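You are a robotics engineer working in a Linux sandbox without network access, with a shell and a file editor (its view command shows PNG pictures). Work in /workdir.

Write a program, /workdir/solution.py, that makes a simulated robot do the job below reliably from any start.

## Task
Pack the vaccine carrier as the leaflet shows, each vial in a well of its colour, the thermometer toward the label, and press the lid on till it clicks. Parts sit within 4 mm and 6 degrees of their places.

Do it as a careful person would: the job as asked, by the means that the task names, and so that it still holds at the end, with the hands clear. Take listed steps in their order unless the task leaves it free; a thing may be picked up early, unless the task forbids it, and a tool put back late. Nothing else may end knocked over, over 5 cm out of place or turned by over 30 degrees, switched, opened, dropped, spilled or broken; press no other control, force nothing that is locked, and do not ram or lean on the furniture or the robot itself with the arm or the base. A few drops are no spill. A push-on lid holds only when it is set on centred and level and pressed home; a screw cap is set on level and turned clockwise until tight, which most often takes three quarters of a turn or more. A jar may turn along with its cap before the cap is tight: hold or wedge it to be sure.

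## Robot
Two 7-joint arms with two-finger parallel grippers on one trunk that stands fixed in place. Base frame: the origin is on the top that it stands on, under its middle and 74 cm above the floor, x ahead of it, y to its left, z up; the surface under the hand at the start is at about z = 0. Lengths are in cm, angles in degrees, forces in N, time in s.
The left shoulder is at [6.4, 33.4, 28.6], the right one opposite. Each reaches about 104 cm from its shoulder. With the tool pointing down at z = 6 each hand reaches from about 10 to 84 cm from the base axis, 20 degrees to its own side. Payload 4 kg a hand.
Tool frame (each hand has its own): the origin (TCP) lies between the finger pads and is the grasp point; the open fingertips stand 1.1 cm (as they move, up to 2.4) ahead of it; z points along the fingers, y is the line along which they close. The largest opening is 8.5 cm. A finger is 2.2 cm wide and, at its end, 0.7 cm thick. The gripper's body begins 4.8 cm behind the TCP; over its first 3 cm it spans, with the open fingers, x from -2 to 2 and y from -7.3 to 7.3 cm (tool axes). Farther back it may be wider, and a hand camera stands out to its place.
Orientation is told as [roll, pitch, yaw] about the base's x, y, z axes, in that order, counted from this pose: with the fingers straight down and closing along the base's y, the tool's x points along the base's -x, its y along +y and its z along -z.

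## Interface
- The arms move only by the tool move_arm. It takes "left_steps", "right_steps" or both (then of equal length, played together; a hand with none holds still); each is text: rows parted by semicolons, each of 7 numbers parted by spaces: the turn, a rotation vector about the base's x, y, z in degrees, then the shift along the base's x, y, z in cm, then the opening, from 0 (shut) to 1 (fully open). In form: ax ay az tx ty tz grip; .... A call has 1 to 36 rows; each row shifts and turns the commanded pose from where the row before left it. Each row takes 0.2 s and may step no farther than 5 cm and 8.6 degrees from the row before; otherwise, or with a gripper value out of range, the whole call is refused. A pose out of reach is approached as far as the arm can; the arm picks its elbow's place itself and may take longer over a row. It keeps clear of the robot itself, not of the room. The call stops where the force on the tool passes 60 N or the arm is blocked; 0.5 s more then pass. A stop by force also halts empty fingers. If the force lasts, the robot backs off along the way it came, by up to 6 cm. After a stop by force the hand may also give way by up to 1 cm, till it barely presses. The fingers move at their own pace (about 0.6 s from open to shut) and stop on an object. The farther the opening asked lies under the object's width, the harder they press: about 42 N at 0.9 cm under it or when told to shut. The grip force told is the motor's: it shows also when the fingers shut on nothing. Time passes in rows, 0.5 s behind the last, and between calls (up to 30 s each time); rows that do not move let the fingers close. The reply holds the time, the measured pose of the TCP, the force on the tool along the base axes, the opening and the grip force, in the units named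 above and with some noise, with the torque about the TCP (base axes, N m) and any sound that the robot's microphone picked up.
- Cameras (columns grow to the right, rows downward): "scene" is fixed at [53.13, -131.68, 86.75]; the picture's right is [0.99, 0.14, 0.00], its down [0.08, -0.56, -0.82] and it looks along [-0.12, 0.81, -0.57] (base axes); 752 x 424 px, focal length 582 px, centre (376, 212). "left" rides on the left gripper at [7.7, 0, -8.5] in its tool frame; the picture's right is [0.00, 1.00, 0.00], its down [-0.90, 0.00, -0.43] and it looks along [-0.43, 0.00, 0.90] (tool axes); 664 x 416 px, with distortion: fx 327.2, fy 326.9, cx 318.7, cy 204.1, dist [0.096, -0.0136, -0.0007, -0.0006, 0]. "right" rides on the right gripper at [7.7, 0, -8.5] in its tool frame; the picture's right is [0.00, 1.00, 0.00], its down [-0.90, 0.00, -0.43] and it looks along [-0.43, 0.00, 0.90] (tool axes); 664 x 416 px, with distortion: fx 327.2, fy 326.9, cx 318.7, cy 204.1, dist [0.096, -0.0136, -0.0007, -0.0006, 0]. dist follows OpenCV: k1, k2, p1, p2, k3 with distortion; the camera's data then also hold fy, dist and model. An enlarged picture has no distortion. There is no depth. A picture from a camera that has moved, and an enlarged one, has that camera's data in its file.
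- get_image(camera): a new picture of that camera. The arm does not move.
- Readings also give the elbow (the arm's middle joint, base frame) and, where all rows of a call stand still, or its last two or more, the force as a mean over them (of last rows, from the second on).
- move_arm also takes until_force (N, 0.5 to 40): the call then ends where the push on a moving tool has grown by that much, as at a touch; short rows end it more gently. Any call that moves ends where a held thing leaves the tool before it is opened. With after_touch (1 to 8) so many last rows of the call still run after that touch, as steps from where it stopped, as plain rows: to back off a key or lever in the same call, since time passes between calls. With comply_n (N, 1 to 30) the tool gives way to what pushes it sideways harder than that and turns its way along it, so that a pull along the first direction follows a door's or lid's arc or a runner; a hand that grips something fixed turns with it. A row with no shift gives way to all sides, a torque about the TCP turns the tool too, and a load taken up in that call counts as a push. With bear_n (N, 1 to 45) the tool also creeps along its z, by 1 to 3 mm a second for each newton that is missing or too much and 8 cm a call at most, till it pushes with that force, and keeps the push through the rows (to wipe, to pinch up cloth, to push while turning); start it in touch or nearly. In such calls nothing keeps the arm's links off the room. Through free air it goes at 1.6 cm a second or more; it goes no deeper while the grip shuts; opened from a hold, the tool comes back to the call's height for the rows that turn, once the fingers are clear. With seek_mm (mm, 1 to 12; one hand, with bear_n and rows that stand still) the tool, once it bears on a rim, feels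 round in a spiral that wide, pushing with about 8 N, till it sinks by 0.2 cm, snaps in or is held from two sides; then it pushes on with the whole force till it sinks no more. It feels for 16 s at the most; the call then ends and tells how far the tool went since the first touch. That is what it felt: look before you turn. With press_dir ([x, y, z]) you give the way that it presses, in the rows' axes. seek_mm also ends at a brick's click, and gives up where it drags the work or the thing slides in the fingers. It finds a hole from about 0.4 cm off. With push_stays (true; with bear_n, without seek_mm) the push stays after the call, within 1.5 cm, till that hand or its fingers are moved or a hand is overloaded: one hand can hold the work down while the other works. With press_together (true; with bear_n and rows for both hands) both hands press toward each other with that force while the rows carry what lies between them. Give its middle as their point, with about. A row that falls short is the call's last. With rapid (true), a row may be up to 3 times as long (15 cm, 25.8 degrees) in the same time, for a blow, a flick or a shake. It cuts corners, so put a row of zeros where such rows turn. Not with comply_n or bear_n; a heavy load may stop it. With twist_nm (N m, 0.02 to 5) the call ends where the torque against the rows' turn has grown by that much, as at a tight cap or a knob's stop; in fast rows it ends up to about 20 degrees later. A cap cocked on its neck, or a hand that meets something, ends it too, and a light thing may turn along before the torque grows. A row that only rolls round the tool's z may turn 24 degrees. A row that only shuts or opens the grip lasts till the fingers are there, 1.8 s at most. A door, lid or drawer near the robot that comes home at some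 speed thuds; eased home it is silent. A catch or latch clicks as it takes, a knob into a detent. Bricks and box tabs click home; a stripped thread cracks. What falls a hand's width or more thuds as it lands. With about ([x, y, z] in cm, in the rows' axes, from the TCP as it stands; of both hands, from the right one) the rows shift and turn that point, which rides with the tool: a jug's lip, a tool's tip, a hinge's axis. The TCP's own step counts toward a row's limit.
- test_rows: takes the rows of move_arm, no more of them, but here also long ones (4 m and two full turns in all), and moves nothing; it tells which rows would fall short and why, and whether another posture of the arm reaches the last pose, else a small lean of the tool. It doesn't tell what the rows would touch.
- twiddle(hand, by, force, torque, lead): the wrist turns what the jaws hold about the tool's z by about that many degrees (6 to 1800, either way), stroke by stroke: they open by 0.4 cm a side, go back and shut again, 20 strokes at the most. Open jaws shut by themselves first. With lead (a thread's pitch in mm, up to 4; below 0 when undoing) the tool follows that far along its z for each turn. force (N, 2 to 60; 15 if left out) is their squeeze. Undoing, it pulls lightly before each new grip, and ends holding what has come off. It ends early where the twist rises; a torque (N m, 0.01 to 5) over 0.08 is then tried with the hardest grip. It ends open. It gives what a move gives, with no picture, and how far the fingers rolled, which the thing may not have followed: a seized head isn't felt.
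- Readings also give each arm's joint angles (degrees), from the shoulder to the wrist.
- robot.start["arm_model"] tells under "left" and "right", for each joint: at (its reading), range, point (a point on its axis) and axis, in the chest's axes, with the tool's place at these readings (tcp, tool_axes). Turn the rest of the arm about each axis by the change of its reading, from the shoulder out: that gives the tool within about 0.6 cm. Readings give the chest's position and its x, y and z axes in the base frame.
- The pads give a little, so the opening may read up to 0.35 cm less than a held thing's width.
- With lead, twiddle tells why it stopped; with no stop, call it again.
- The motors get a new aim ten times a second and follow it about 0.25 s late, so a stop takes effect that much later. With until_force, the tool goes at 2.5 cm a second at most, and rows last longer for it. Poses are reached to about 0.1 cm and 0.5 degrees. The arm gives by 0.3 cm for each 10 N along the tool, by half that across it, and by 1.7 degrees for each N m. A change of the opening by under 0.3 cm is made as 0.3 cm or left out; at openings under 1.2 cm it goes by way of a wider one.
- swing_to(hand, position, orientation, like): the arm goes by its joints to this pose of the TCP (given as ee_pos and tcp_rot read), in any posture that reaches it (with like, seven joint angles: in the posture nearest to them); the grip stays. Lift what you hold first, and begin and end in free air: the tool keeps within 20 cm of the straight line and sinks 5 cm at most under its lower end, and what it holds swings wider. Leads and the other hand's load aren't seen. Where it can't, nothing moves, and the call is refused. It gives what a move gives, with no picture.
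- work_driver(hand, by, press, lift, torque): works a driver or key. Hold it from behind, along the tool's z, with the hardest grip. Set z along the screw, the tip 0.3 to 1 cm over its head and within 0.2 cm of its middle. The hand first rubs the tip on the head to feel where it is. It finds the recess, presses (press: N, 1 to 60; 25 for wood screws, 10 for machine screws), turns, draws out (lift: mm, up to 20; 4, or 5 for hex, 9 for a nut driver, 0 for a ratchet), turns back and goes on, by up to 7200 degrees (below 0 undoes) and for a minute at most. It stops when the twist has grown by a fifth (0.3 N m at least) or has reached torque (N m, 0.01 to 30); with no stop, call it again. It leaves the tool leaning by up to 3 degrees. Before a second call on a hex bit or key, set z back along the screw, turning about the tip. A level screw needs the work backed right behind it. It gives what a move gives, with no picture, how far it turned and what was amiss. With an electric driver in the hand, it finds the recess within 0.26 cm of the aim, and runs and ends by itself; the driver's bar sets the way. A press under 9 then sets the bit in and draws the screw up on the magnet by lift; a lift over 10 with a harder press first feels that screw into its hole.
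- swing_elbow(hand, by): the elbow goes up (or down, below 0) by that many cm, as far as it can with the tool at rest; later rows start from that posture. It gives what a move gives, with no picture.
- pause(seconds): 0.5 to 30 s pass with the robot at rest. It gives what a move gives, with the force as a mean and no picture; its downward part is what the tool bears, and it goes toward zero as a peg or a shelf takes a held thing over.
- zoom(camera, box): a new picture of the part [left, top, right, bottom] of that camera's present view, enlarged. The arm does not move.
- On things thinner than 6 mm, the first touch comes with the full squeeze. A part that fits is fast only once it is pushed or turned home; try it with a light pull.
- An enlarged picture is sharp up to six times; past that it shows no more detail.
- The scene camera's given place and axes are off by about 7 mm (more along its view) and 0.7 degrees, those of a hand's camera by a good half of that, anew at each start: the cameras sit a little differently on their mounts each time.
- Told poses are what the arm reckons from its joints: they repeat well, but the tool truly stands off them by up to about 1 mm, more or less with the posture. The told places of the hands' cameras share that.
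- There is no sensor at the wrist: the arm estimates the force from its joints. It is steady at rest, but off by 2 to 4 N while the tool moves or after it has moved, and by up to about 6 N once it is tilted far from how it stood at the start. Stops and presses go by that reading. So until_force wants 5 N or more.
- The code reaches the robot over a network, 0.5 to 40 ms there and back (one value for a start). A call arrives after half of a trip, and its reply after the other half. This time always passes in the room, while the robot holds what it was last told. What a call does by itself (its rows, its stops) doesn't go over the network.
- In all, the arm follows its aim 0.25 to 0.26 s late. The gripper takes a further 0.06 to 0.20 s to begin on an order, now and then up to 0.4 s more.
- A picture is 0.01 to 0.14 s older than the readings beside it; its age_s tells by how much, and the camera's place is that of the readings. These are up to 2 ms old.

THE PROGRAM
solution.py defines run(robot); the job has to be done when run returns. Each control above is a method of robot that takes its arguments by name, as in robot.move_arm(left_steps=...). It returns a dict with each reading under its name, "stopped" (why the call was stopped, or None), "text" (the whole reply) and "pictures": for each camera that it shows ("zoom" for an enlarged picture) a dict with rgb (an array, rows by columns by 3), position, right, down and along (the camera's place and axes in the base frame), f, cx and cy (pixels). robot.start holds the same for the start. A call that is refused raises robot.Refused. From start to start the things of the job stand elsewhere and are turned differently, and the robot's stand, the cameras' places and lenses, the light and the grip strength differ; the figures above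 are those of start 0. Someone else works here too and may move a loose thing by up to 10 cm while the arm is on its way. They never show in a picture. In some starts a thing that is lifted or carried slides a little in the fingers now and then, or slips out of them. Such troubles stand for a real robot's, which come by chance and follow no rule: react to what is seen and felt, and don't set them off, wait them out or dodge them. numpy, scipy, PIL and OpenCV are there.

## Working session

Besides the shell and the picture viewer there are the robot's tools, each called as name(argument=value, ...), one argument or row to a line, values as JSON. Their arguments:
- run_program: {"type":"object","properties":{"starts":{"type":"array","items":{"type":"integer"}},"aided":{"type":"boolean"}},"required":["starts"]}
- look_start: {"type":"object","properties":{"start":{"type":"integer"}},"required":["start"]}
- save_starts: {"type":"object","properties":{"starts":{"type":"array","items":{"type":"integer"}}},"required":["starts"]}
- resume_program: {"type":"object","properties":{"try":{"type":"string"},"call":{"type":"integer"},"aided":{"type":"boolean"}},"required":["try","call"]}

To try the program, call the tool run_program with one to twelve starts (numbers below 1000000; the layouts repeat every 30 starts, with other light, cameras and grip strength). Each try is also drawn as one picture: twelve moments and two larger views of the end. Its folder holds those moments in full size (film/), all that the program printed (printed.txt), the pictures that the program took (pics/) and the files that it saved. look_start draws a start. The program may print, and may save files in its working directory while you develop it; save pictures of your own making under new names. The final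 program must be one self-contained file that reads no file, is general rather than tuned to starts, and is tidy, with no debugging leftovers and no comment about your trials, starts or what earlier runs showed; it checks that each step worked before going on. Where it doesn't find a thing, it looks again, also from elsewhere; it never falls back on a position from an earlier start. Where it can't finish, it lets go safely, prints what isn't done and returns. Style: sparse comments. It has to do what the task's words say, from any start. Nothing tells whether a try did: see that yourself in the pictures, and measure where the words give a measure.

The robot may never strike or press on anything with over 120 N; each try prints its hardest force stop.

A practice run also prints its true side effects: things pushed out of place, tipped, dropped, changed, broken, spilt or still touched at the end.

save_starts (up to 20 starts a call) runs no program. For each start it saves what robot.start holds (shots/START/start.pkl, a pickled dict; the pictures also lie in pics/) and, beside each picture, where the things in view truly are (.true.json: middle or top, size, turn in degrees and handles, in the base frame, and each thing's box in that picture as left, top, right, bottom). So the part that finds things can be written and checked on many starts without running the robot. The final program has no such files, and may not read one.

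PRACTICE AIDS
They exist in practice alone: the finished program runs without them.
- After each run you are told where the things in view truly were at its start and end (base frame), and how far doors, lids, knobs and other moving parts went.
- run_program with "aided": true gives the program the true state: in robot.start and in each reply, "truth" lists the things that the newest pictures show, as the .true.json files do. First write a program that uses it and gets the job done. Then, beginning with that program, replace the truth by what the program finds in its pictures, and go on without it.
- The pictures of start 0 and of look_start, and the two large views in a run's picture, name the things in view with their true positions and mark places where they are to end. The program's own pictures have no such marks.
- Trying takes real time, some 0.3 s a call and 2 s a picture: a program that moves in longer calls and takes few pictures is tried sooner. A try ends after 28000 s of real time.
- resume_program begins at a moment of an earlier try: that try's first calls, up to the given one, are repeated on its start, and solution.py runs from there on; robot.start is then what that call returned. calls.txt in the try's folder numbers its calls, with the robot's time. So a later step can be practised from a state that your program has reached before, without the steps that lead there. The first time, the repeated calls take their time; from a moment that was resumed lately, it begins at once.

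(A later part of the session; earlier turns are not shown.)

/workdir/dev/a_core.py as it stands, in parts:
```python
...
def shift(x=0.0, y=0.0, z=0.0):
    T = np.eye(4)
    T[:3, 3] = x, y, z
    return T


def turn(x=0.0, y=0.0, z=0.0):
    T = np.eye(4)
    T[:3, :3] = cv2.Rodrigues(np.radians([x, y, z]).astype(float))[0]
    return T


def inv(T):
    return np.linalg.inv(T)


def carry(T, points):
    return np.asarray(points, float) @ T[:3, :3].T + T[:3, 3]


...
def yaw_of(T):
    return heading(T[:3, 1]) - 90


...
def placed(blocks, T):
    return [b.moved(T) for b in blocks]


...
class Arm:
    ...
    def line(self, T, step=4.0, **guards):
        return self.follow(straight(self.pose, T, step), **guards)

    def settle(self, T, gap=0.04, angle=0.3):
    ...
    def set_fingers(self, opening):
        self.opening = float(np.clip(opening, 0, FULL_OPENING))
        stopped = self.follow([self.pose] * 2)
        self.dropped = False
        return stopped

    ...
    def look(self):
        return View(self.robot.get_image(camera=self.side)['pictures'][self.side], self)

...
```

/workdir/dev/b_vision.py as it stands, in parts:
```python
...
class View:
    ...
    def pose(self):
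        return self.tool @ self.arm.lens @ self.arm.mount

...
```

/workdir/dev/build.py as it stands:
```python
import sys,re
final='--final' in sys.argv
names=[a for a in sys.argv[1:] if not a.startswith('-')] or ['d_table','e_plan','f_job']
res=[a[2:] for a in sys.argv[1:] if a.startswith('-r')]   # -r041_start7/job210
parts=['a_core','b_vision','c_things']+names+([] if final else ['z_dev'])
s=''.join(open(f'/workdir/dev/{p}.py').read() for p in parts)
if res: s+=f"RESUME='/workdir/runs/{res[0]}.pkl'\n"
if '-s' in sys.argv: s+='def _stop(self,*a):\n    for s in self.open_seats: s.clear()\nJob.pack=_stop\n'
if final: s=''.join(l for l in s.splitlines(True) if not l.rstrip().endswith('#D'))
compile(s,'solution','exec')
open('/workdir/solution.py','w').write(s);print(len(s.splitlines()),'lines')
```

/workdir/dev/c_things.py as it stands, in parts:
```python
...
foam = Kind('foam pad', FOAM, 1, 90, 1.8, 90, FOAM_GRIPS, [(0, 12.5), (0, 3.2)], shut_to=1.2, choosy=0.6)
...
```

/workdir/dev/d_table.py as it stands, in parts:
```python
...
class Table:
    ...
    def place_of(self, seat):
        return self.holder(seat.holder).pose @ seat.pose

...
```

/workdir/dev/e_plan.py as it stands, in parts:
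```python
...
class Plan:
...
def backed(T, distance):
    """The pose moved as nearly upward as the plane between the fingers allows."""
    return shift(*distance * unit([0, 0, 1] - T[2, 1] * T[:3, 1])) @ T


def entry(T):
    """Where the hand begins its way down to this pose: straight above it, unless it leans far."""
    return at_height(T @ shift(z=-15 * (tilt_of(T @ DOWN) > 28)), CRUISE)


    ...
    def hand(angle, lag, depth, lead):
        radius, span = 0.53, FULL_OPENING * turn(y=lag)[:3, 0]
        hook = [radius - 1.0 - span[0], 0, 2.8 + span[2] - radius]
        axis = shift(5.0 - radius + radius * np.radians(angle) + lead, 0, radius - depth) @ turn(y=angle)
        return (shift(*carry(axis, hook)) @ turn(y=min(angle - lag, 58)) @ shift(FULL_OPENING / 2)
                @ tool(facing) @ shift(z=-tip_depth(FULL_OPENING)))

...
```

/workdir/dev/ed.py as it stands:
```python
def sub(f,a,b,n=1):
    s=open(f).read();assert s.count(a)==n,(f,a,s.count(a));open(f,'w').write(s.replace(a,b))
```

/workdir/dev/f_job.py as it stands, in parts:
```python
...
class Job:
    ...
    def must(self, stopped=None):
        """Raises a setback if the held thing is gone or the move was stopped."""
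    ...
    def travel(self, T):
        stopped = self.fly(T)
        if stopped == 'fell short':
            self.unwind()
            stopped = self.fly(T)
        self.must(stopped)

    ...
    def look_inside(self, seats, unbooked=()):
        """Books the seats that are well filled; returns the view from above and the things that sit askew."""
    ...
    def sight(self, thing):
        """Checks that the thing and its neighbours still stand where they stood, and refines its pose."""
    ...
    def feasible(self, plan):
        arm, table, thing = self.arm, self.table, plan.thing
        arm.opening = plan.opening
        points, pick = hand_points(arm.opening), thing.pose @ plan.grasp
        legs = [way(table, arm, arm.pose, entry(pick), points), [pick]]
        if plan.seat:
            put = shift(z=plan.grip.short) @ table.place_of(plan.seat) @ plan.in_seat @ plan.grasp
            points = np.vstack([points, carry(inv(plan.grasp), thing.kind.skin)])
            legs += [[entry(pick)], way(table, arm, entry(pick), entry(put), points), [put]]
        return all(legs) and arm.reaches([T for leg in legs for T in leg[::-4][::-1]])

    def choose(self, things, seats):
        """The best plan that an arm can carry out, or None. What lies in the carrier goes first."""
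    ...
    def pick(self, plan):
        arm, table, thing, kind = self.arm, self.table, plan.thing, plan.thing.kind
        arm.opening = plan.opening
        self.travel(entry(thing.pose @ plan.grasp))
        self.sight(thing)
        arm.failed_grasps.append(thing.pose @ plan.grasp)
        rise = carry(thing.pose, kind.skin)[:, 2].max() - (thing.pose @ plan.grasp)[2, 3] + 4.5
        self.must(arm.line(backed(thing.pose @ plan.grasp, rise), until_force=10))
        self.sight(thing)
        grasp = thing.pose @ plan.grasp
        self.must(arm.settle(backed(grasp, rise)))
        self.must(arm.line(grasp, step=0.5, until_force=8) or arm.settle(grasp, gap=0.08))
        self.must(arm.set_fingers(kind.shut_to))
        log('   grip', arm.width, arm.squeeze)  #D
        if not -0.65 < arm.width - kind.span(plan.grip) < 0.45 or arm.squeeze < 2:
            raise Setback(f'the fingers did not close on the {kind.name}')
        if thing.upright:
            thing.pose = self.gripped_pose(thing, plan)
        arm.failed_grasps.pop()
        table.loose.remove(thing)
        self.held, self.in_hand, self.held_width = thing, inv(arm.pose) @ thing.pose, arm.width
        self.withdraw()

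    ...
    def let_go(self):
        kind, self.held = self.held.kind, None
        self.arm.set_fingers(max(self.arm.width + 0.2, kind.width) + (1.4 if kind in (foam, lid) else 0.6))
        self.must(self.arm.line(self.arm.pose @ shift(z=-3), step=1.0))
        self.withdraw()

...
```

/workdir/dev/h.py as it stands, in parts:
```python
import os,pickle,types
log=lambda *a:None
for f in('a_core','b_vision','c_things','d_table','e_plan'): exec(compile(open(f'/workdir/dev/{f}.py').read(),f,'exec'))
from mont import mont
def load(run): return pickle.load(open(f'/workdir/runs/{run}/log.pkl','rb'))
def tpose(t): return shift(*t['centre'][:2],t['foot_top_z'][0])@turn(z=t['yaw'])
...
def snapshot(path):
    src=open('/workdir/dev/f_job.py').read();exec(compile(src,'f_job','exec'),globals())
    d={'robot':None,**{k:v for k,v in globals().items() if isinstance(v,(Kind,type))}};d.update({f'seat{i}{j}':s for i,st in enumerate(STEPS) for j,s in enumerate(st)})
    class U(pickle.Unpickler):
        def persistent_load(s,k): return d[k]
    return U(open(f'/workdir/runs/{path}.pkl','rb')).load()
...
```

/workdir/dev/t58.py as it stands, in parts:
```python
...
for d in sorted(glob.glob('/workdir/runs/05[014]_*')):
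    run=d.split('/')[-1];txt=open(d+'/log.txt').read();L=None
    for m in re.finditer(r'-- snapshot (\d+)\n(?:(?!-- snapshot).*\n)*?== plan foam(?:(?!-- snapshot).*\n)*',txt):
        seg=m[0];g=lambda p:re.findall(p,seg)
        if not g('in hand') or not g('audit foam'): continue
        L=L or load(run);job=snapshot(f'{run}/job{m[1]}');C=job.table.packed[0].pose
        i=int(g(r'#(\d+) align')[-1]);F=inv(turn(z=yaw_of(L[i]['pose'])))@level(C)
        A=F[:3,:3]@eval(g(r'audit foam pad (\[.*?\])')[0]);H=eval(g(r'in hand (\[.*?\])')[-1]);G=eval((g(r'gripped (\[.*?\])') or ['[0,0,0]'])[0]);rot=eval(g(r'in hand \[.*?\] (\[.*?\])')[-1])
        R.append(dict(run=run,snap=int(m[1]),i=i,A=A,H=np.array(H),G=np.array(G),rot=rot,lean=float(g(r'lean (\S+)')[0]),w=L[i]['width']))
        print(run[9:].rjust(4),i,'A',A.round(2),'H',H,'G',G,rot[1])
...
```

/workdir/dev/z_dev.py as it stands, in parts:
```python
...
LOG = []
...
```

```bash
cd /workdir/dev; sed -n 1,200p b_vision.py
```

```text
# ---------------------------------------------------------------- seeing

def ramp(x, low, high):
    return np.clip((x - low) / (high - low), 0, 1)


def colour_maps(rgb, table):
    """How much each pixel looks like each paint, judged against the colour of the table."""
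    tone = np.log(rgb / table + 0.03)
    red, blue = tone[..., 0] - tone[..., 1] + 0.04, tone[..., 2] - tone[..., 1] - 0.05
    return {
        'ice': (ramp(-red, 0.04, 0.15) * ramp(blue, -0.1, -0.03) * ramp(-blue, -0.36, -0.24)
                * ramp(tone[..., 2], -1.2, -0.9)),
        'blue': ramp(blue, 0.18, 0.38) * ramp(-red, 0.05, 0.2),
        'red': ramp(red, 0.25, 0.65),
        'green': ramp(np.minimum(-red, -blue), 0.1, 0.32),
        'yellow': ramp(-blue, 0.2, 0.5) * ramp(red, -0.2, -0.05) * ramp(-red, -0.55, -0.4),
        'light': tone.min(2) / 0.5,
        'dark': -np.clip(tone.max(2), -0.9, 0.1) / 0.4}


def sample(image, pixels):
    return cv2.remap(image, pixels.astype(np.float32), None, cv2.INTER_LINEAR, borderValue=0)


def commonest(pixels):
    colour = np.median(pixels, axis=0)
    for share in (0.4, 0.25, 0.15):
        off = np.abs(np.log((pixels + 1) / colour)).max(1)
        colour = np.median(pixels[off <= max(share, np.percentile(off, 10))], axis=0)
    return colour.astype(np.float32)


class View:
    def __init__(self, picture, arm):
        self.arm, self.tool, self.raw = arm, arm.pose, picture['rgb']
        self.focal = np.array([picture['f'], picture.get('fy', picture['f'])])
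        self.centre = np.array([picture['cx'], picture['cy']]) - 0.5
        self.dist = np.array(picture.get('dist', np.zeros(5)), float)
        self.rgb = cv2.GaussianBlur(self.raw.astype(np.float32), (0, 0), 0.7)
        if arm.table_colour is None:
            arm.table_colour = commonest(self.rgb[:280:4, ::4].reshape(-1, 3))
        self.paint = colour_maps(self.rgb, arm.table_colour)
        fingers = [carry(self.tool, hull) for hull in finger_hulls(arm.width)]
        self.clear = self.without(np.ones(self.raw.shape[:2], np.float32), fingers, 5 if arm.calibrated else 25)

    def without(self, mask, hulls, margin):
        rest = np.ones_like(mask)
        for hull in hulls:
            cv2.fillConvexPoly(rest, cv2.convexHull(self.project(hull).astype(np.int32)), 0)
        return mask * cv2.erode(rest, np.ones((margin, margin), np.uint8))

    @property
    def pose(self):
        return self.tool @ self.arm.lens @ self.arm.mount

    @property
    def eye(self):
        return self.pose[:3, 3]

    def project(self, points):
        q = carry(inv(self.pose), points)
        x, y = np.moveaxis(np.clip(q[..., :2] / np.maximum(q[..., 2:], 1e-3), -1.6, 1.6), -1, 0)
        k1, k2, p1, p2, k3 = self.dist
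        r = x * x + y * y
        gain = 1 + r * (k1 + r * (k2 + r * k3))
        bent = [x * gain + 2 * p1 * x * y + p2 * (r + 2 * x * x), y * gain + p1 * (r + 2 * y * y) + 2 * p2 * x * y]
        return np.stack(bent, -1) * self.focal + self.centre

    def rays(self, pixels):
        flat = cv2.undistortPoints(((pixels - self.centre) / self.focal)[:, None], np.eye(3), self.dist)[:, 0]
        return unit(np.column_stack([flat, np.ones(len(flat))]) @ self.pose[:3, :3].T)

    def shows(self, points, solids=()):
        shown = sample(self.clear, self.project(points)[None])[0] > 0.99
        solids = [s for s in solids if not s.hole]
        if solids:
            depth = np.linalg.norm(points - self.eye, axis=1)
            shown &= hits(solids, self.eye, unit(points - self.eye)).min(0) > depth - 0.6
        return shown

    def bounds(self, shape, points, out, others):
        """At which of these outline points the shape's colour is to be seen ending."""
        others = [s for s in others if s is not shape and not s.hole]
        if not others:
            return np.ones(len(points), bool)
        rays = unit(np.vstack([points - 0.1 * out, points + 0.25 * out]) - self.eye)
        inside, outside = np.split(hits([shape, *others], self.eye, rays), 2, axis=1)
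        alike = np.array([s.colour == shape.colour for s in others])
        depth = np.linalg.norm(points - self.eye, axis=1)
        covered = inside[1:][~alike].min(0, initial=np.inf) < np.minimum(inside[0], depth) - 0.05
        behind = outside[1:].min(0)
        merged = np.isinf(behind) if shape.hole else alike[outside[1:].argmin(0)] & np.isfinite(behind)
        return ~covered & ~merged & (behind > depth - 0.6)

    def outline(self, shape):
        """Points along the block's silhouette, and unit vectors that point out of it."""
        cloud = shape.hull()
        q = carry(inv(self.pose), cloud)
        flat = self.focal * q[:, :2] / np.maximum(q[:, 2:], 1.0)
        ring = cv2.convexHull(flat.astype(np.float32), returnPoints=False).ravel()
        ring = np.append(ring, ring[0])
        length = np.cumsum([0, *np.linalg.norm(np.diff(flat[ring], axis=0), axis=1) + 1e-6])
        count = int(np.clip(length[-1] / 4, 16, 160))
        at = np.interp((np.arange(count) + 0.5) / count * length[-1], length, np.arange(len(ring)))
        a, b = cloud[ring[at.astype(int)]], cloud[ring[at.astype(int) + 1]]
        out = unit(np.cross(unit(a - self.eye), unit(b - a)))
        out *= np.sign(out @ (self.eye - shape.pose[:3, 3]))[:, None]
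        return a + (at % 1)[:, None] * (b - a), out

    def likeness(self, shape, pixels, points):
        """How much the pixels look like the shape. A dark face is told from shadows by its own tone,
        and a raised one by being lighter than its sides and the shade around them."""
        if shape.colour == 'raised':
            tone = np.median(sample(self.rgb, self.project(carry(shape.pose, 0.3 * np.eye(3)))[None])[0].sum(1))
            return ramp(sample(self.rgb, pixels).sum(2) / (tone + 1), 0.85, 1.0)
        if shape.colour != 'dark':
            return sample(self.paint[shape.colour], pixels)
        core = np.maximum(np.subtract(shape.half, 1.3), 0)
        inner = self.project(carry(shape.pose, np.clip(shape.local(points), -core, core)))
        tone = sample(self.rgb, inner[None])[0]
        tone = (tone + np.median(tone, axis=0)) / 2
        off = np.abs(np.log((sample(self.rgb, pixels) + 5) / (tone[:, None] + 5))).max(2)
        return np.exp(-(off / 0.2) ** 2) * ramp(sample(self.paint['dark'], inner[None]).T, 0.1, 0.5)

    def edges(self, shapes, solids, reach):
        """For the visible outline points of the coloured shapes: point, outward direction, cm to
        the nearest fitting edge in the picture (NaN for none) and pixels per cm."""
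        found = [np.zeros((0, 8))]
        for shape in (s for s in shapes if s.colour):
            points, out = self.outline(shape)
            shown = self.shows(points)
            if shape.colour == 'dark':
                # Where the side below a dark face shows, the two cannot be told apart.
                shown &= out @ shape.pose[:3, 2] > -0.07
            if shown.any():
                shown &= self.bounds(shape, points, out, [*shapes, *solids])
            if not shown.any():
                continue
            points, out = points[shown], out[shown]
            at = self.project(points)
            step = (self.project(points + 0.01 * out) - at) / 0.01
            scale = np.linalg.norm(step, axis=1)
            span = max(3, int(reach * np.median(scale)))
            offsets = np.arange(-span - 2, span + 2.1, 0.5)
            pixels = at[:, None] + offsets[:, None] * unit(step)[:, None]
            paint, clear = self.likeness(shape, pixels, points), sample(self.clear, pixels) > 0.99
            drop = (paint[:, :-8] - paint[:, 8:]) * (-1 if shape.hole else 1) * clear[:, :-8] * clear[:, 8:]
            slope = np.linalg.norm(gaussian_filter1d(sample(self.rgb, pixels), 1.0, axis=1, order=1), axis=2)
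            before, peak, after = slope[:, 3:-5], slope[:, 4:-4], slope[:, 5:-3]
            merit = np.minimum(drop, 0.8) * (peak >= np.maximum(before, after)) * peak ** 0.3 * (drop > 0.3)
            best = (merit / (1 + (offsets[4:-4] / span) ** 2)).argmax(1)
            pick = np.arange(len(best)), best
            bend = np.minimum(before[pick] - 2 * peak[pick] + after[pick], -1e-6)
            gap = (offsets[4 + best] + 0.25 * (before[pick] - after[pick]) / bend) / scale
            found.append(np.column_stack([points, out, np.where(merit[pick] > 0, gap, np.nan), scale]))
        return np.vstack(found)


def painted(colour, patch, half, views, solids, facing=0.3):
    """For each view that sees it, how much the rectangle round this pose's z axis shows the paint."""
    ticks = np.linspace(-1, 1, 9)
    points = carry(patch, [[x * half[0], y * half[1], 0] for x in ticks for y in ticks])
    shares = []
    for view in views:
        shown = view.shows(points, solids)
        if unit(view.eye - patch[:3, 3]) @ patch[:3, 2] > facing and shown.mean() > 0.4:
            shares.append(sample(view.paint[colour], view.project(points[shown])[None]).mean())
    return shares


def twist(x):
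    return shift(*x[:3]) @ turn(*x[3:])


def leverage(edges, frame):
    """How far each outline point moves outward for a unit twist in this frame."""
    points, out = carry(inv(frame), edges[:, :3]), edges[:, 3:6] @ frame[:3, :3]
    return np.hstack([out, np.radians(np.cross(points, out))])


def solve(rows, edges, so_far, doubt, reach):
    """The robust least-squares step that closes the gaps; `doubt` is the spread of each unknown."""
    good = ~np.isnan(edges[:, 6])
    rows, gap, scale = rows[good], edges[good, 6], edges[good, 7]
    stiffness, step = 1 / np.square(np.maximum(doubt, 1e-5)), np.zeros(len(doubt))
    for share in (1.0, 0.6, 0.4, 0.25, 0.25):
        miss = (gap - rows @ step) * scale / np.maximum(0.7, share * reach * scale)
        weighted = rows.T * (scale / (1 + miss ** 2)) ** 2
        step = np.linalg.solve(weighted @ rows + np.diag(stiffness), weighted @ gap - stiffness * so_far)
    return step


def agreeing(edges):
    return np.abs(edges[:, 6] * edges[:, 7]) < np.maximum(1.3, 0.06 * edges[:, 7])


@dataclass
```

```bash
cd /workdir/dev; sed -i 's/^log=lambda \*a:None/log=lambda *a:None\nclass Refused(Exception): pass/' h.py; python3 t58.py | sed 's/  */ /g' | tail -17; cat > /workdir/solution.py <<'E'
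import numpy as np
def run(robot):
    def show(tag):
        r=robot.get_image(camera='right')
        for t in r['truth']:
            if 'foam' in t['name']: print(tag,t['centre'],'yaw',t['yaw'],'tilt',t.get('tilt'),t['foot_top_z'],t['size'])
    show('at 465')
    r=robot.pause(seconds=.5);print(r['right_ee_pos'],r['right_tcp_rot'],r['right_contact_force'])
    for k in range(8):
        r=robot.move_arm(right_steps='0 0 0 0 0 %.2f 0.4'%(-2.2 if k==0 else -.2));print(r['right_ee_pos'],r['right_contact_force'],r['stopped']);show(k)
    for k in range(4):
        r=robot.move_arm(right_steps='0 0 0 0 0 0.5 0.4');print(r['right_ee_pos'],r['right_contact_force'],r['stopped']);show(k)
E
```

```text
 99 71 A [ 0.03 0.25 -0.03] H [0.02, -0.16, 0.14] G [-0.0, 0.15, -0.0] -0.17
 111 87 A [ 0.52 0. -0.28] H [-0.29, 0.0, -0.12] G [0.03, -0.04, 0.01] 0.49
 112 95 A [ 0.61 -0.07 0.41] H [0.08, 0.32, 0.54] G [-0.03, -0.06, -0.01] 4.73
 112 120 A [0.36 0.03 0.07] H [-0.15, 0.21, 0.57] G [0, 0, 0] 3.59
 112 188 A [-0.2 0.05 0.04] H [-1.15, -0.02, 0.15] G [-0.04, -0.02, 0.01] 18.43
 113 78 A [-0.07 0.02 -0.02] H [-0.0, -0.07, -0.75] G [-0.01, -0.02, -0.0] -0.51
 114 140 A [ 0.02 0.3 -0.02] H [0.04, -0.06, 0.23] G [-0.05, -0.08, -0.01] 0.12
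 115 66 A [ 0.02 -0.15 -0.05] H [-0.01, -0.0, -0.02] G [0.03, 0.05, 0.01] -0.59
 116 66 A [-0.27 -0.12 0.01] H [0.01, 0.21, 0.95] G [-0.02, 0.06, -0.01] -0.17
 117 66 A [-0.06 0.07 -0.01] H [-0.01, -0.02, -0.06] G [-0.0, -0.0, -0.0] -0.63
 118 77 A [-0.26 -0.02 0.1 ] H [-0.0, -0.14, -0.34] G [0.0, 0.09, 0.0] -0.1
 119 69 A [ 0.06 -0.08 0.05] H [-0.01, 0.03, -0.28] G [-0.01, -0.01, -0.0] -0.12
 120 70 A [ 0.14 0.19 -0.03] H [-0.1, -0.04, 0.01] G [-0.1, 0.03, 0.06] 0.57
 121 66 A [-0.08 0.14 -0.03] H [0.28, -0.21, 0.15] G [-0.02, -0.11, -0.01] 6.17
 122 66 A [ 0.02 -0.19 0.05] H [0.02, -0.02, 0.15] G [-0.03, 0.03, -0.01] -0.52
x sd 0.195 mean 0.032 [-0.01 0.83 -0.01 0.65 -0.18 0.04] 0.173
y sd 0.144 mean -0.035 [-0.04 -0.88 0.15 -1.47 -0.38 -0.06] 0.113
```

resume_program(
  try="054_start111",
  call=465,
  aided=true,
)

```text
start 111: the program ran to its end; ended at 833 s after 26 calls; force stops 0; side effects: none; picture: runs/055_start111/film.png
truly, at the start (base frame, cm): ice pack middle [39.7, -36.2, 5.2], turned -7.0 degrees; ice pack middle [39.0, -42.2, 5.2], turned -7.0 degrees; ice pack middle [38.3, -48.1, 5.2], turned -7.0 degrees; ice pack middle [25.7, -46.1, 4.8], turned -64.0 degrees; vial insert middle [20.0, 3.0, 3.6], turned -95.0 degrees; vaccine vial middle [43.5, 12.7, 2.5], turned -169.0 degrees; vaccine vial middle [49.6, 9.1, 2.5], turned 177.0 degrees; diluent vial middle [56.7, 6.4, 2.5], turned -167.0 degrees; thermometer middle [35.6, 18.8, 3.4], turned -7.0 degrees; foam pad middle [25.4, -33.6, 1.7], turned -84.0 degrees; carrier lid middle [55.8, -9.4, 4.6], turned -101.0 degrees; leaflet middle [58.6, -45.5, 13.3], turned -96.0 degrees; ice pack rack middle [38.6, -45.1, 1.3], turned -97.0 degrees; vaccine carrier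 middle [29.5, -15.0, 4.9], turned -90.0 degrees
truly, at the end (base frame, cm): ice pack middle [29.5, -21.8, 6.8], turned 0.0 degrees; ice pack middle [29.5, -8.2, 6.8], turned -180.0 degrees; ice pack middle [36.4, -14.9, 6.8], turned 90.0 degrees; ice pack middle [22.7, -15.1, 6.8], turned 90.0 degrees; vaccine vial middle [32.3, -12.4, 4.9], turned 55.0 degrees; vaccine vial middle [27.0, -12.3, 4.9], turned -18.0 degrees; diluent vial middle [26.9, -17.7, 4.9], turned 85.0 degrees; thermometer middle [26.5, -15.0, 5.8], turned 179.0 degrees; foam pad middle [28.4, -15.0, 11.7], turned -1.0 degrees; carrier lid middle [55.8, -9.4, 4.6], turned -101.0 degrees; vaccine carrier middle [29.5, -15.0, 4.9], turned -90.0 degrees; ice pack rack middle [38.6, -45.1, 1.3], turned -97.0 degrees; leaflet middle [58.6, -45.5, 13.3], turned -96.0 degrees
at 465 [28.9, -15.0, 11.3] yaw 0.0 tilt 7 [9.0, 13.6] [10.2, 10.2, 3.4]
[29.04, -14.63, 17.45] [-0.1, 15.2, 88.3] [1.6, -1.8, -0.4]
[29.07, -14.52, 15.18] [0.8, -3.0, 0.3] None
0 [28.9, -15.0, 11.3] yaw 0.0 tilt 7 [9.0, 13.6] [10.2, 10.2, 3.4]
[29.08, -14.53, 15.03] [1.3, -3.3, 0.3] None
1 [28.9, -15.0, 11.3] yaw 0.0 tilt 7 [9.0, 13.6] [10.2, 10.2, 3.4]
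[29.07, -14.56, 14.81] [1.2, -3.2, 0.6] None
2 [28.9, -15.0, 11.3] yaw 0.0 tilt 7 [9.0, 13.6] [10.2, 10.2, 3.4]
[29.05, -14.57, 14.6] [1.3, -3.2, 0.0] None
3 [28.9, -15.0, 11.3] yaw 0.0 tilt 7 [9.0, 13.6] [10.2, 10.2, 3.4]
[29.04, -14.56, 14.41] [1.4, -3.4, 0.3] None
4 [28.9, -15.0, 11.3] yaw 0.0 tilt 7 [9.0, 13.6] [10.2, 10.2, 3.4]
[29.04, -14.56, 14.17] [0.8, -3.6, 0.4] None
5 [28.9, -15.0, 11.3] yaw 0.0 tilt 7 [9.0, 13.6] [10.2, 10.2, 3.4]
[29.08, -14.53, 14.24] [1.0, -4.4, 7.0] None
6 [28.9, -15.0, 11.4] yaw 0.0 tilt 7 [9.0, 13.7] [10.2, 10.2, 3.4]
[29.14, -14.55, 14.42] [0.1, -5.9, 17.7] None
7 [28.9, -15.0, 11.5] yaw 0.0 tilt 9 [9.1, 14.0] [10.2, 10.2, 3.4]
[29.1, -14.55, 14.6] [0.9, -5.0, 8.3] None
0 [28.9, -15.0, 11.6] yaw 0.0 tilt 10 [9.1, 14.2] [10.2, 10.2, 3.4]
[29.09, -14.57, 14.79] [0.8, -3.9, 0.8] None
1 [28.9, -15.0, 11.8] yaw 0.0 tilt 11 [9.1, 14.4] [10.2, 10.2, 3.4]
[29.03, -14.56, 15.26] [1.1, -3.1, -0.7] None
2 [28.4, -15.0, 11.7] yaw -1.0 tilt 20 [8.3, 15.0] [10.2, 10.2, 3.4]
[29.08, -14.53, 15.78] [1.9, -3.1, -1.4] None
3 [28.4, -15.0, 11.7] yaw -1.0 tilt 20 [8.3, 15.0] [10.2, 10.2, 3.4]
```

```bash
cd /workdir/dev; cat > t59.py <<'E'
from h import *
import glob,re,sys
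# true foam pose in the tool's level frame: at the grip, at the align picture, and after release (relative to the carrier)
def tr(e,n): return next((t for t in e['truth'] or [] if n in t['name']),None)
for d in sorted(sum((glob.glob(f'/workdir/runs/{p}_*') for p in sys.argv[1:]),[])):
    run=d.split('/')[-1]
    if not os.path.exists(d+'/log.pkl'): continue
    txt=open(d+'/log.txt').read();L=None
    for seg in [t for t in txt.split('== plan ') if t.startswith('foam')]:
        g=lambda p:re.findall(p,seg)
        if not g(r'in hand.* e\[') or not g('audit foam') or not g('gripped_pose'): continue
        L=L or load(run);i=int(g(r'#(\d+) align')[-1]);j=int(g(r'#(\d+) gripped_pose')[0]);s=int(g(r'#(\d+) sight')[-1])
        out=[]
        for k in(j,i):
            e=L[k];F=shift(*e['pose'][:3,3])@turn(z=yaw_of(e['pose']));t=tr(e,'foam')
            out.append(f"{carry(inv(F),t['centre']).round(2)} t{t.get('tilt',0)} s{t['size'][:2]}" if t else '-')
        f=tr(L[i+1],'foam');c=tr(L[i+1],'vaccine carrier')
        R=turn(z=-yaw_of(L[i]['pose']))
        eh=eval(g(r'in hand.* e(\[.*\])')[-1])[:3];es=eval(g(r'sight.* e(\[.*\])')[-1])[:3]
        print(run[:3],run[9:],g(r'lean (\S+)')[0],'|'.join(out),'sight err',carry(turn(z=-yaw_of(L[s]['pose'])),es).round(2),'H err',carry(R,eh).round(2),'end',carry(R,np.subtract(f['centre'],c['centre'])-[0,0,6.5]).round(2),f.get('tilt',0))
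E
python3 t59.py '04[0-9]' '03[0-9]' | sed 's/  */ /g; s/\[ /[/g' | tail -32
```

```text
041 16 22 [-0.72 -0.03 -2.78] t0 s[10.2, 10.2]|[-0.69 0.02 -2.77] t0 s[10.2, 10.2] sight err [0.07 -0.14 -0.05] H err [0.04 -0.02 -0.46] end [-0. -0.14 0. ] 0
042 1 12 [-0.35 -0.05 -2.8 ] t0 s[10.2, 10.2]|[-0.34 0.01 -2.71] t0 s[10.2, 10.2] sight err [0.01 0.03 0.1 ] H err [0.04 -0.1 0. ] end [0. 0.14 0. ] 0
042 10 12 [-0.42 0.05 -2.82] t0 s[10.2, 10.2]|[-0.23 -0.09 -2.87] t0 s[10.2, 10.2] sight err [0.05 -0.06 0.1 ] H err [-0.1 -0.14 0.23] end [0.14 0.28 0. ] 0
042 13 12 [-0.33 0.3 -2.71] t0 s[10.2, 10.2]|[-0.45 0.4 -2.69] t0 s[10.2, 10.2] sight err [-0.01 -0.12 -0.03] H err [0.13 -0.42 -0.41] end [-0. 0.14 0. ] 0
042 14 12 [-0.46 -0.01 -2.9 ] t0 s[10.2, 10.2]|[-0.42 0.01 -2.86] t0 s[10.2, 10.2] sight err [0.11 0.01 0.17] H err [-0.01 -0.02 -0.47] end [-0.14 0. 0. ] 0
042 17 12 [-0.47 -0.11 -2.77] t0 s[10.2, 10.2]|[-0.51 0.08 -2.82] t0 s[10.2, 10.2] sight err [0.07 0.08 0.03] H err [0.24 -0.05 -0.4 ] end [0.07 -0.07 0. ] 0
042 19 12 [-0.39 0.03 -2.97] t0 s[10.2, 10.2]|[-0.38 -0.04 -4.04] t1 s[10.2, 10.2] sight err [0.05 0.02 0.23] H err [-0.53 -0.18 0.98] end [0.99 -0.01 0.2 ] 20
042 21 12 [-0.37 -0.06 -2.66] t1 s[10.2, 10.2]|[-0.33 -0.02 -2.71] t0 s[10.2, 10.2] sight err [0.01 0.14 -0.31] H err [0.02 0.01 -0.41] end [-0. -0.2 0. ] 0
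042 24 12 [-0.27 0.02 -2.86] t0 s[10.2, 10.2]|[-0.17 -0.1 -2.84] t1 s[10.2, 10.2] sight err [-0.07 -0.02 0.13] H err [-0.12 0.08 -0.23] end [0. 0. 0.] 0
042 3 12 [-0.4 -0.03 -2.83] t0 s[10.2, 10.2]|[-0.34 0. -2.83] t0 s[10.2, 10.2] sight err [0.01 -0.08 0.07] H err [0.05 0.03 -0.23] end [-0.28 0. 0. ] 0
042 7 12 [-0.42 0. -2.75] t0 s[10.2, 10.2]|[-0.37 0.06 -2.75] t0 s[10.2, 10.2] sight err [0.06 -0.01 0.04] H err [0.04 -0.03 -0.23] end [0. 0. 0.] 0
042 8 12 [-0.31 0.05 -2.89] t0 s[10.2, 10.2]|[-0.45 -0.02 -2.79] t1 s[10.2, 10.2] sight err [-0.04 -0.05 0.12] H err [0.11 -0.02 -0.29] end [-0.07 -0.07 0. ] 0
044 15 12 [-0.3 0.03 -2.85] t0 s[10.2, 10.2]|[-0.34 0.06 -2.89] t0 s[10.2, 10.2] sight err [-0.03 -0.03 0.15] H err [-0.01 -0.08 -0.17] end [0. 0. 0.] 0
046 30 -33 [0.89 0.02 -2.88] t0 s[10.2, 10.2]|[0.89 -0.02 -2.84] t0 s[10.2, 10.2] sight err [0.04 -0.05 0.16] H err [0.03 0.03 0.08] end [0.01 0.28 0. ] 0
046 32 12 [-0.36 0.02 -2.81] t0 s[10.2, 10.2]|[-0.35 -0.04 -2.79] t0 s[10.2, 10.2] sight err [0.05 -0.01 0.05] H err [0.09 0.03 -0.07] end [-0.14 0. 0. ] 0
046 32 12 [-0.47 -0.01 -3.08] t0 s[10.2, 10.2]|[-0.54 -0.01 -3.12] t0 s[10.2, 10.2] sight err [0.19 0.08 0.37] H err [0.09 0.03 -0.17] end [0. 0.14 0. ] 0
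046 34 12 [-0.7 0.16 -2.74] t0 s[10.2, 10.2]|[-0.59 0.2 -2.8 ] t0 s[10.2, 10.2] sight err [0.23 -0.05 -0.06] H err [0.27 -0.13 -0.18] end [-0.64 -0.07 -0.1 ] 8
046 36 12 [-0.34 0.01 -2.82] t0 s[10.2, 10.2]|[-0.37 -0.04 -2.82] t0 s[10.2, 10.2] sight err [0.02 0.02 0.07] H err [0.12 0.08 -0.03] end [-0.07 0.21 0. ] 0
046 36 12 [-0.21 0.01 -2.93] t0 s[10.2, 10.2]|[-0.46 0.02 -2.9 ] t1 s[10.2, 10.2] sight err [-0.11 -0.1 0.19] H err [0.16 -0.03 0.22] end [-0.07 -0.07 0. ] 0
046 39 12 [-0.28 -0.02 -2.86] t0 s[10.2, 10.2]|[-0.25 0.01 -3.33] t0 s[10.2, 10.2] sight err [-0.01 0.03 0.14] H err [-0.06 0.04 -0.16] end [0.07 -0.07 0. ] 0
046 41 12 [-0.46 0.07 -2.73] t0 s[10.2, 10.2]|[-0.46 -0.08 -2.74] t0 s[10.2, 10.2] sight err [0.1 -0.08 0.06] H err [0.2 0.06 -0.03] end [-0.35 -0.07 0. ] 0
046 42 12 [-0.53 -0.06 -2.7 ] t0 s[10.2, 10.2]|[-0.54 -0.03 -2.66] t0 s[10.2, 10.2] sight err [0.13 0.06 0.04] H err [0.04 0.02 -0.27] end [0. -0.14 0. ] 0
046 48 -22 [0.35 -0. -2.84] t0 s[10.2, 10.2]|[0.29 -0.06 -2.74] t0 s[10.2, 10.2] sight err [0.29 -0.04 0.07] H err [0.31 0.06 0.21] end [-0.1 -0. 0. ] 0
046 50 12 [-0.32 0.02 -2.78] t0 s[10.2, 10.2]|[-0.44 0. -2.76] t0 s[10.2, 10.2] sight err [0.04 -0.05 0.09] H err [0.25 -0.04 -0.05] end [-0.21 -0.06 0. ] 0
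046 50 12 [-0.59 0.07 -3.19] t0 s[10.2, 10.2]|[-0.4 -0.03 -3.19] t4 s[10.2, 10.2] sight err [0.09 0.13 0.51] H err [0.07 -0.01 -0.36] end [0.35 -0.07 0. ] 0
046 50 12 [-0.47 0.02 -2.86] t0 s[10.2, 10.2]|[-0.34 -0.09 -2.83] t1 s[10.2, 10.2] sight err [0.06 -0.01 0.09] H err [0.17 -0.03 0.12] end [0. 0.14 0. ] 0
046 52 12 [-0.33 -0.02 -2.73] t0 s[10.2, 10.2]|[-0.31 0.04 -2.76] t0 s[10.2, 10.2] sight err [0. -0.05 0.06] H err [0.04 -0.02 0.05] end [0. 0. 0.] 0
046 53 12 [-0.31 0.01 -2.73] t0 s[10.2, 10.2]|[-0.35 0.01 -3.02] t1 s[10.2, 10.2] sight err [-0.02 -0.05 0.05] H err [-0.01 -0.02 0.16] end [-0.07 0.21 0. ] 0
047 35 15 [-0.46 0.02 -3.07] t0 s[10.2, 10.2]|[-0.51 0. -3.67] t1 s[10.2, 10.2] sight err [0.1 -0.12 0.24] H err [0.08 -0.09 -0.08] end [0.07 0.07 0. ] 0
```

```bash
cd /workdir/dev; sed -n 200,245p b_vision.py; python3 - <<'E'
from ed import sub
sub('f_job.py','''        arm.opening = plan.opening
        self.travel(entry(thing.pose @ plan.grasp))
        self.sight(thing)
        arm.failed_grasps.append(thing.pose @ plan.grasp)
        rise = carry(thing.pose, kind.skin)[:, 2].max() - (thing.pose @ plan.grasp)[2, 3] + 4.5
        self.must(arm.line(backed(thing.pose @ plan.grasp, rise), until_force=10))
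        self.sight(thing)
        grasp = thing.pose @ plan.grasp
''','''        arm.opening = plan.opening
        self.travel(entry(thing.pose @ plan.grasp))
        self.sight(thing)
        arm.failed_grasps.append(thing.pose @ plan.grasp)
        rise = carry(thing.pose, kind.skin)[:, 2].max() - (thing.pose @ plan.grasp)[2, 3] + 4.5
        self.must(arm.line(backed(thing.pose @ plan.grasp, rise), until_force=10))
        self.sight(thing)
        # A fingertip on the pad would push it off the carrier's posts.
        grasp = thing.pose @ shift(z=0.6 * (kind is foam and not thing.on_table)) @ plan.grasp
''')
E
cat > t_foam.py <<'E'

def truth_of(job, tag):
    v = job.arm.look(); f = next((t for t in v.truth if 'foam' in t['name']), None); c = next((t for t in v.truth if t['name'] == 'vaccine carrier'), None)
    if f and c:
        R = turn(z=-yaw_of(job.arm.pose)); log('TRUTH', tag, carry(R, np.subtract(f['centre'], c['centre']) - [0, 0, 6.5]), f.get('tilt', 0), f['foot_top_z'], job.arm.width, job.arm.squeeze)
        return f
    log('TRUTH', tag, 'unseen')
def cycles(self, plan, seats):
    tb = self.table; seat = seats[0]
    for shut, steps, up in SETTINGS:
        foam.shut_to = shut; arm = self.arm; log('CYCLE', shut, steps, up)
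        self.pick(plan); th = plan.thing
        f = truth_of(self, 'lifted')
        goal = tb.place_of(seat) @ plan.in_seat @ inv(self.in_hand); self.travel(entry(goal))
        for dx, h in ((2.0, 18), (1.5, 15.5), (1.5, 12.8), (0, 12.8)):
            T = shift(*dx * turn(z=yaw_of(goal))[:3, 0]) @ shift(z=h - 9.7) @ goal
            arm.line(T, step=2.0); arm.settle(T, gap=0.05); f = truth_of(self, f'pose {dx} {h}'); LOG[-1].update(in_hand=self.in_hand.copy(), carrier=tb.packed[0].pose.copy(), spot=(dx, h))
        C = tb.packed[0].pose
        goal = shift(*(C[:2, 3] - f['centre'][:2]), 11.4 + up - f['centre'][2]) @ arm.pose
        arm.line(goal, step=0.4); arm.settle(goal, gap=0.03); truth_of(self, 'before')
        for w in steps: arm.set_fingers(w)
        self.let_go(); f = truth_of(self, 'after')
        views, askew = self.look_inside([seat], placed(foam.shapes, tb.place_of(seat)))
        th = askew[0] if askew else tb.packed.pop(); log('AUDIT', carry(turn(z=-yaw_of(goal)), th.pose[:3, 3] - tb.place_of(seat)[:3, 3]))
        tb.loose.append(th); plan = self.choose([th], seats)
    for s in self.open_seats: s.clear()
_pack = Job.pack
Job.pack = lambda self, plan, seats: (cycles if plan.thing.kind is foam else _pack)(self, plan, seats)
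SETTINGS = [(1.2, (), .6), (1.5, (), .6), (1.5, (), .6), (1.2, (1.6,), .6), (1.4, (), .6), (1.5, (), .3), (1.2, (), .3), (1.4, (), .9)]
E
python3 build.py d_table e_plan f_job t_foam -r054_start111/job458
```

```text
@dataclass
class Fit:
    pose: np.ndarray
    seen: np.ndarray
    agreed: np.ndarray

    @property
    def support(self):
        return self.agreed.sum() / max(self.seen.sum(), 12)

    @property
    def weight(self):
        return self.agreed.sum() / (self.seen.sum() + 30)


REACHES = (1.2, 0.8, 0.5, 0.25, 0.12, 0.1)


def fit(shapes, pose, views, doubt, solids=(), frame=None, reaches=REACHES):
    """Moves the shapes, by twists in `frame`, until their outlines lie on the pictures' edges."""
    frame = level(pose) if frame is None else frame
    x, T = np.zeros(6), pose
    for reach in reaches:
        edges = np.vstack([view.edges(placed(shapes, T), solids, reach) for view in views])
        x += solve(leverage(edges, frame @ shift(*x[:3])), edges, x, np.array(doubt), reach)
        T = frame @ twist(x) @ inv(frame) @ pose
    last = [view.edges(placed(shapes, T), solids, 0.1) for view in views]
    return Fit(T, np.array([len(e) for e in last]), np.array([agreeing(e).sum() for e in last]))


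def calibrate(arm, shapes, pose, views, solids):
    """Finds how the camera truly sits on the hand from views of one standing thing."""
    x, doubt = np.zeros(12), np.array([3, 3, 0, 0, 0, 10, 0.4, 0.4, 0.4, 0.7, 0.7, 0.7])
    for reach in REACHES:
        edges = [view.edges(placed(shapes, pose @ twist(x[:6])), solids, reach) for view in views]
        rows = np.vstack([np.hstack([leverage(e, pose @ shift(*x[:3])), -leverage(e, view.pose)])
                          for e, view in zip(edges, views)])
        x += solve(rows, np.vstack(edges), x, doubt, reach)
        arm.mount = twist(x[6:])
    return fit(shapes, pose @ twist(x[:6]), views, STANDING, solids, reaches=REACHES[-2:])


STANDING, TUMBLED = (3, 3, 0, 0, 0, 20), (3, 3, 2, 20, 20, 20)
CELL = 0.4


1910 lines
```

resume_program(
  try="054_start111",
  call=458,
  aided=true,
)

```text
start 111: the program ran to its end; ended at 1585 s after 569 calls; force stops 0; side effects: none; picture: runs/056_start111/film.png
truly, at the start (base frame, cm): ice pack middle [39.7, -36.2, 5.2], turned -7.0 degrees; ice pack middle [39.0, -42.2, 5.2], turned -7.0 degrees; ice pack middle [38.3, -48.1, 5.2], turned -7.0 degrees; ice pack middle [25.7, -46.1, 4.8], turned -64.0 degrees; vial insert middle [20.0, 3.0, 3.6], turned -95.0 degrees; vaccine vial middle [43.5, 12.7, 2.5], turned -169.0 degrees; vaccine vial middle [49.6, 9.1, 2.5], turned 177.0 degrees; diluent vial middle [56.7, 6.4, 2.5], turned -167.0 degrees; thermometer middle [35.6, 18.8, 3.4], turned -7.0 degrees; foam pad middle [25.4, -33.6, 1.7], turned -84.0 degrees; carrier lid middle [55.8, -9.4, 4.6], turned -101.0 degrees; leaflet middle [58.6, -45.5, 13.3], turned -96.0 degrees; ice pack rack middle [38.6, -45.1, 1.3], turned -97.0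 degrees; vaccine carrier middle [29.5, -15.0, 4.9], turned -90.0 degrees
truly, at the end (base frame, cm): ice pack middle [29.5, -21.8, 6.8], turned 0.0 degrees; vaccine vial middle [32.3, -12.4, 4.9], turned 55.0 degrees; vaccine vial middle [27.0, -12.2, 4.9], turned -18.0 degrees; diluent vial middle [26.8, -17.7, 4.9], turned 85.0 degrees; thermometer middle [26.5, -14.9, 5.8], turned 179.0 degrees; carrier lid middle [29.5, -15.0, 13.3], turned 90.0 degrees; vaccine carrier middle [29.5, -15.0, 4.9], turned -90.0 degrees; ice pack rack middle [38.6, -45.1, 1.3], turned -97.0 degrees
Setback: the foam pad slipped out of the fingers.
Setback: the foam pad slipped out of the fingers.
Setback: the right arm was stopped: stopped in row 2 (right hand): the held thing left the tool; the commanded pose is now the measured one.
Setback: the foam pad is not where it was.
Setback: the foam pad is not where it was.
Setback: the foam pad is not where it was.
Setback: the foam pad is not where it was.
The carrier is packed and its lid has clicked shut.
```

```bash
cd /workdir/runs/056_start111; grep -E "CYCLE|TRUTH (lifted|before|after)|AUDIT|grip |SETBACK|dropped|in hand|audit|lower" log.txt | cut -c1-150 | head -90
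```

```text
CYCLE 1.2 () 0.6
   grip 1.36 5.8
TRUTH lifted [-0.03, 0.6, 9.1] 4 [18.4, 22.6] 1.36 5.6
TRUTH before [0.0, 0.1, 0.6] 3 [9.9, 14.1] 1.36 6.3
TRUTH after [-0.2, 0.0, 0.0] 0 [9.7, 13.1] 3.2 0.0
   audit foam pad [0.13, -0.02, 0.02] [0.0, -0.0, 0.0] 0.78 [23.0, 14.0, 15.0, 8.0, 13.0] TRUE e[-0.0,0.2,-0.05,-0.0]
AUDIT [-0.13, 0.02, 0.02]
CYCLE 1.5 () 0.6
   grip 1.56 5.5
TRUTH lifted [-0.1, 0.0, 9.4] 0 [19.0, 22.5] 1.52 2.8
TRUTH before [0.0, 0.0, 0.6] 0 [10.2, 13.7] 1.52 2.6
TRUTH after [0.0, 0.0, 0.0] 0 [9.7, 13.1] 3.15 0.1
   audit foam pad [-0.08, -0.09, 0.0] [0.0, -0.0, 0.0] 0.73 [22.0, 12.0, 15.0, 9.0, 10.0] TRUE e[0.03,-0.0,-0.05,-1.0]
AUDIT [0.08, 0.09, 0.0]
CYCLE 1.5 () 0.6
   grip 1.36 42.7
   dropped at [29.53, -14.42, 16.37] 1.61 2.2
SETBACK the foam pad slipped out of the fingers 
   audit foam pad [-0.44, 0.0, 0.21] [-0.0, 0.0, 0.0] 0.52 [14.0, 10.0, 15.0, 5.0, 5.0] TRUE e[0.01,-0.95,-0.25,-0.1]
CYCLE 1.2 () 0.6
   grip 1.36 5.7
TRUTH lifted [0.8, 0.0, 9.3] 20 [17.4, 24.1] 1.36 5.9
TRUTH before [-0.1, -0.1, 0.5] 20 [8.6, 15.3] 1.36 5.6
TRUTH after [0.6, 0.0, 0.1] 14 [8.6, 14.5] 3.2 0.0
   audit foam pad [-0.2, -0.02, 0.04] [-0.0, 0.0, 0.0] 0.63 [17.0, 15.0, 16.0, 5.0, 6.0] TRUE e[0.02,-0.6,-0.15,-0.0]
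AUDIT [0.2, 0.02, 0.04]
CYCLE 1.5 () 0.6
   grip 1.79 17.4
   dropped at [29.55, -14.33, 23.96] 1.52 0.1
SETBACK the foam pad slipped out of the fingers 
   audit foam pad [-0.16, 0.1, 0.27] [-0.0, 0.0, 0.0] 0.59 [15.0, 12.0, 12.0, 8.0, 9.0] TRUE e[-0.08,-0.87,-0.15,-3.1]
CYCLE 1.2 () 0.6
   grip 1.31 6.9
TRUTH lifted [0.89, -0.26, 9.1] 20 [17.1, 23.9] 1.36 6.6
TRUTH before [-0.0, 0.1, 0.6] 20 [8.6, 15.4] 1.36 6.5
TRUTH after [0.9, 0.0, 0.2] 20 [8.2, 14.9] 3.2 0.1
   audit foam pad [-0.38, 0.0, 0.21] [0.0, 0.0, 0.0] 0.54 [15.0, 11.0, 15.0, 6.0, 4.0] TRUE e[0.02,-0.9,-0.25,-0.1]
AUDIT [0.38, -0.0, 0.21]
CYCLE 1.5 () 0.6
SETBACK the right arm was stopped: stopped in row 2 (right hand): the held thing left the tool; the commanded pose is now the measured one 
   audit foam pad [-0.45, 0.01, 0.23] [-0.0, 0.0, -0.0] 0.49 [12.0, 11.0, 14.0, 6.0, 4.0] TRUE e[-0.02,-0.98,-0.25,0.0]
CYCLE 1.2 () 0.6
SETBACK the foam pad is not where it was 
   audit foam pad [-0.25, -0.01, 0.24] [0.0, 0.0, 0.0] 0.52 [14.0, 10.0, 8.0, 9.0, 9.0] TRUE e[0.01,-0.97,-0.25,0.1]
CYCLE 1.2 () 0.6
SETBACK the foam pad is not where it was 
   audit foam pad [-0.25, -0.0, 0.26] [-0.0, 0.0, 0.0] 0.54 [13.0, 10.0, 11.0, 8.0, 9.0] TRUE e[0.01,-0.97,-0.25,-0.0]
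CYCLE 1.2 () 0.6
SETBACK the foam pad is not where it was 
   audit foam pad [-0.25, -0.02, 0.25] [0.0, 0.0, -0.0] 0.49 [11.0, 10.0, 8.0, 9.0, 9.0] TRUE e[-0.01,-0.97,-0.25,-0.0]
CYCLE 1.2 () 0.6
   grip 1.31 6.2
TRUTH lifted [-0.89, -0.15, 9.2] 21 [17.2, 24.0] 1.31 6.4
TRUTH before [0.2, 0.1, 0.5] 12 [9.2, 14.6] 1.31 6.5
TRUTH after [-0.1, -0.2, 0.0] 0 [9.7, 13.1] 3.2 0.1
   audit foam pad [-0.15, 0.0, -0.01] [0.0, 0.0, -0.0] 0.85 [23.0, 12.0, 14.0, 16.0, 14.0] TRUE e[-0.13,-0.25,-0.05,1.0]
AUDIT [-0.0, -0.15, -0.01]
CYCLE 1.5 () 0.6
SETBACK the foam pad is not where it was 
   audit foam pad [-0.11, 0.04, -0.01] [0.0, 0.0, -0.0] 0.76 [22.0, 9.0, 11.0, 13.0, 16.0] TRUE e[-0.1,-0.27,-0.05,1.0]
   grip 1.56 44.1
   in hand [-0.0, -0.01, 0.02] [-0.02, 0.53, -0.1] 0.68 [179.0] w 1.56 e[-0.01,-0.07,0.24,-0.3]
   lower 6 0.41 [0.03, 0.03] [0.1, -1.1, -3.0] w 1.56
```

```bash
cd /workdir/dev; python3 - <<'E'
from h import *
L=load('056_start111');I=[i for i,e in enumerate(L) if 'spot' in e];print(I)
ims=[cv2.imdecode(L[i]['png'],1)[:,110:530,::-1] for i in I[:4]+I[8:12]]
cv2.imwrite('/tmp/v.png',np.vstack([np.hstack(ims[:4]),np.hstack(ims[4:])]))
E
```

```text
[4, 5, 6, 7, 19, 20, 21, 22, 50, 51, 52, 53, 81, 82, 83, 84, 156, 157, 158, 159]
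```

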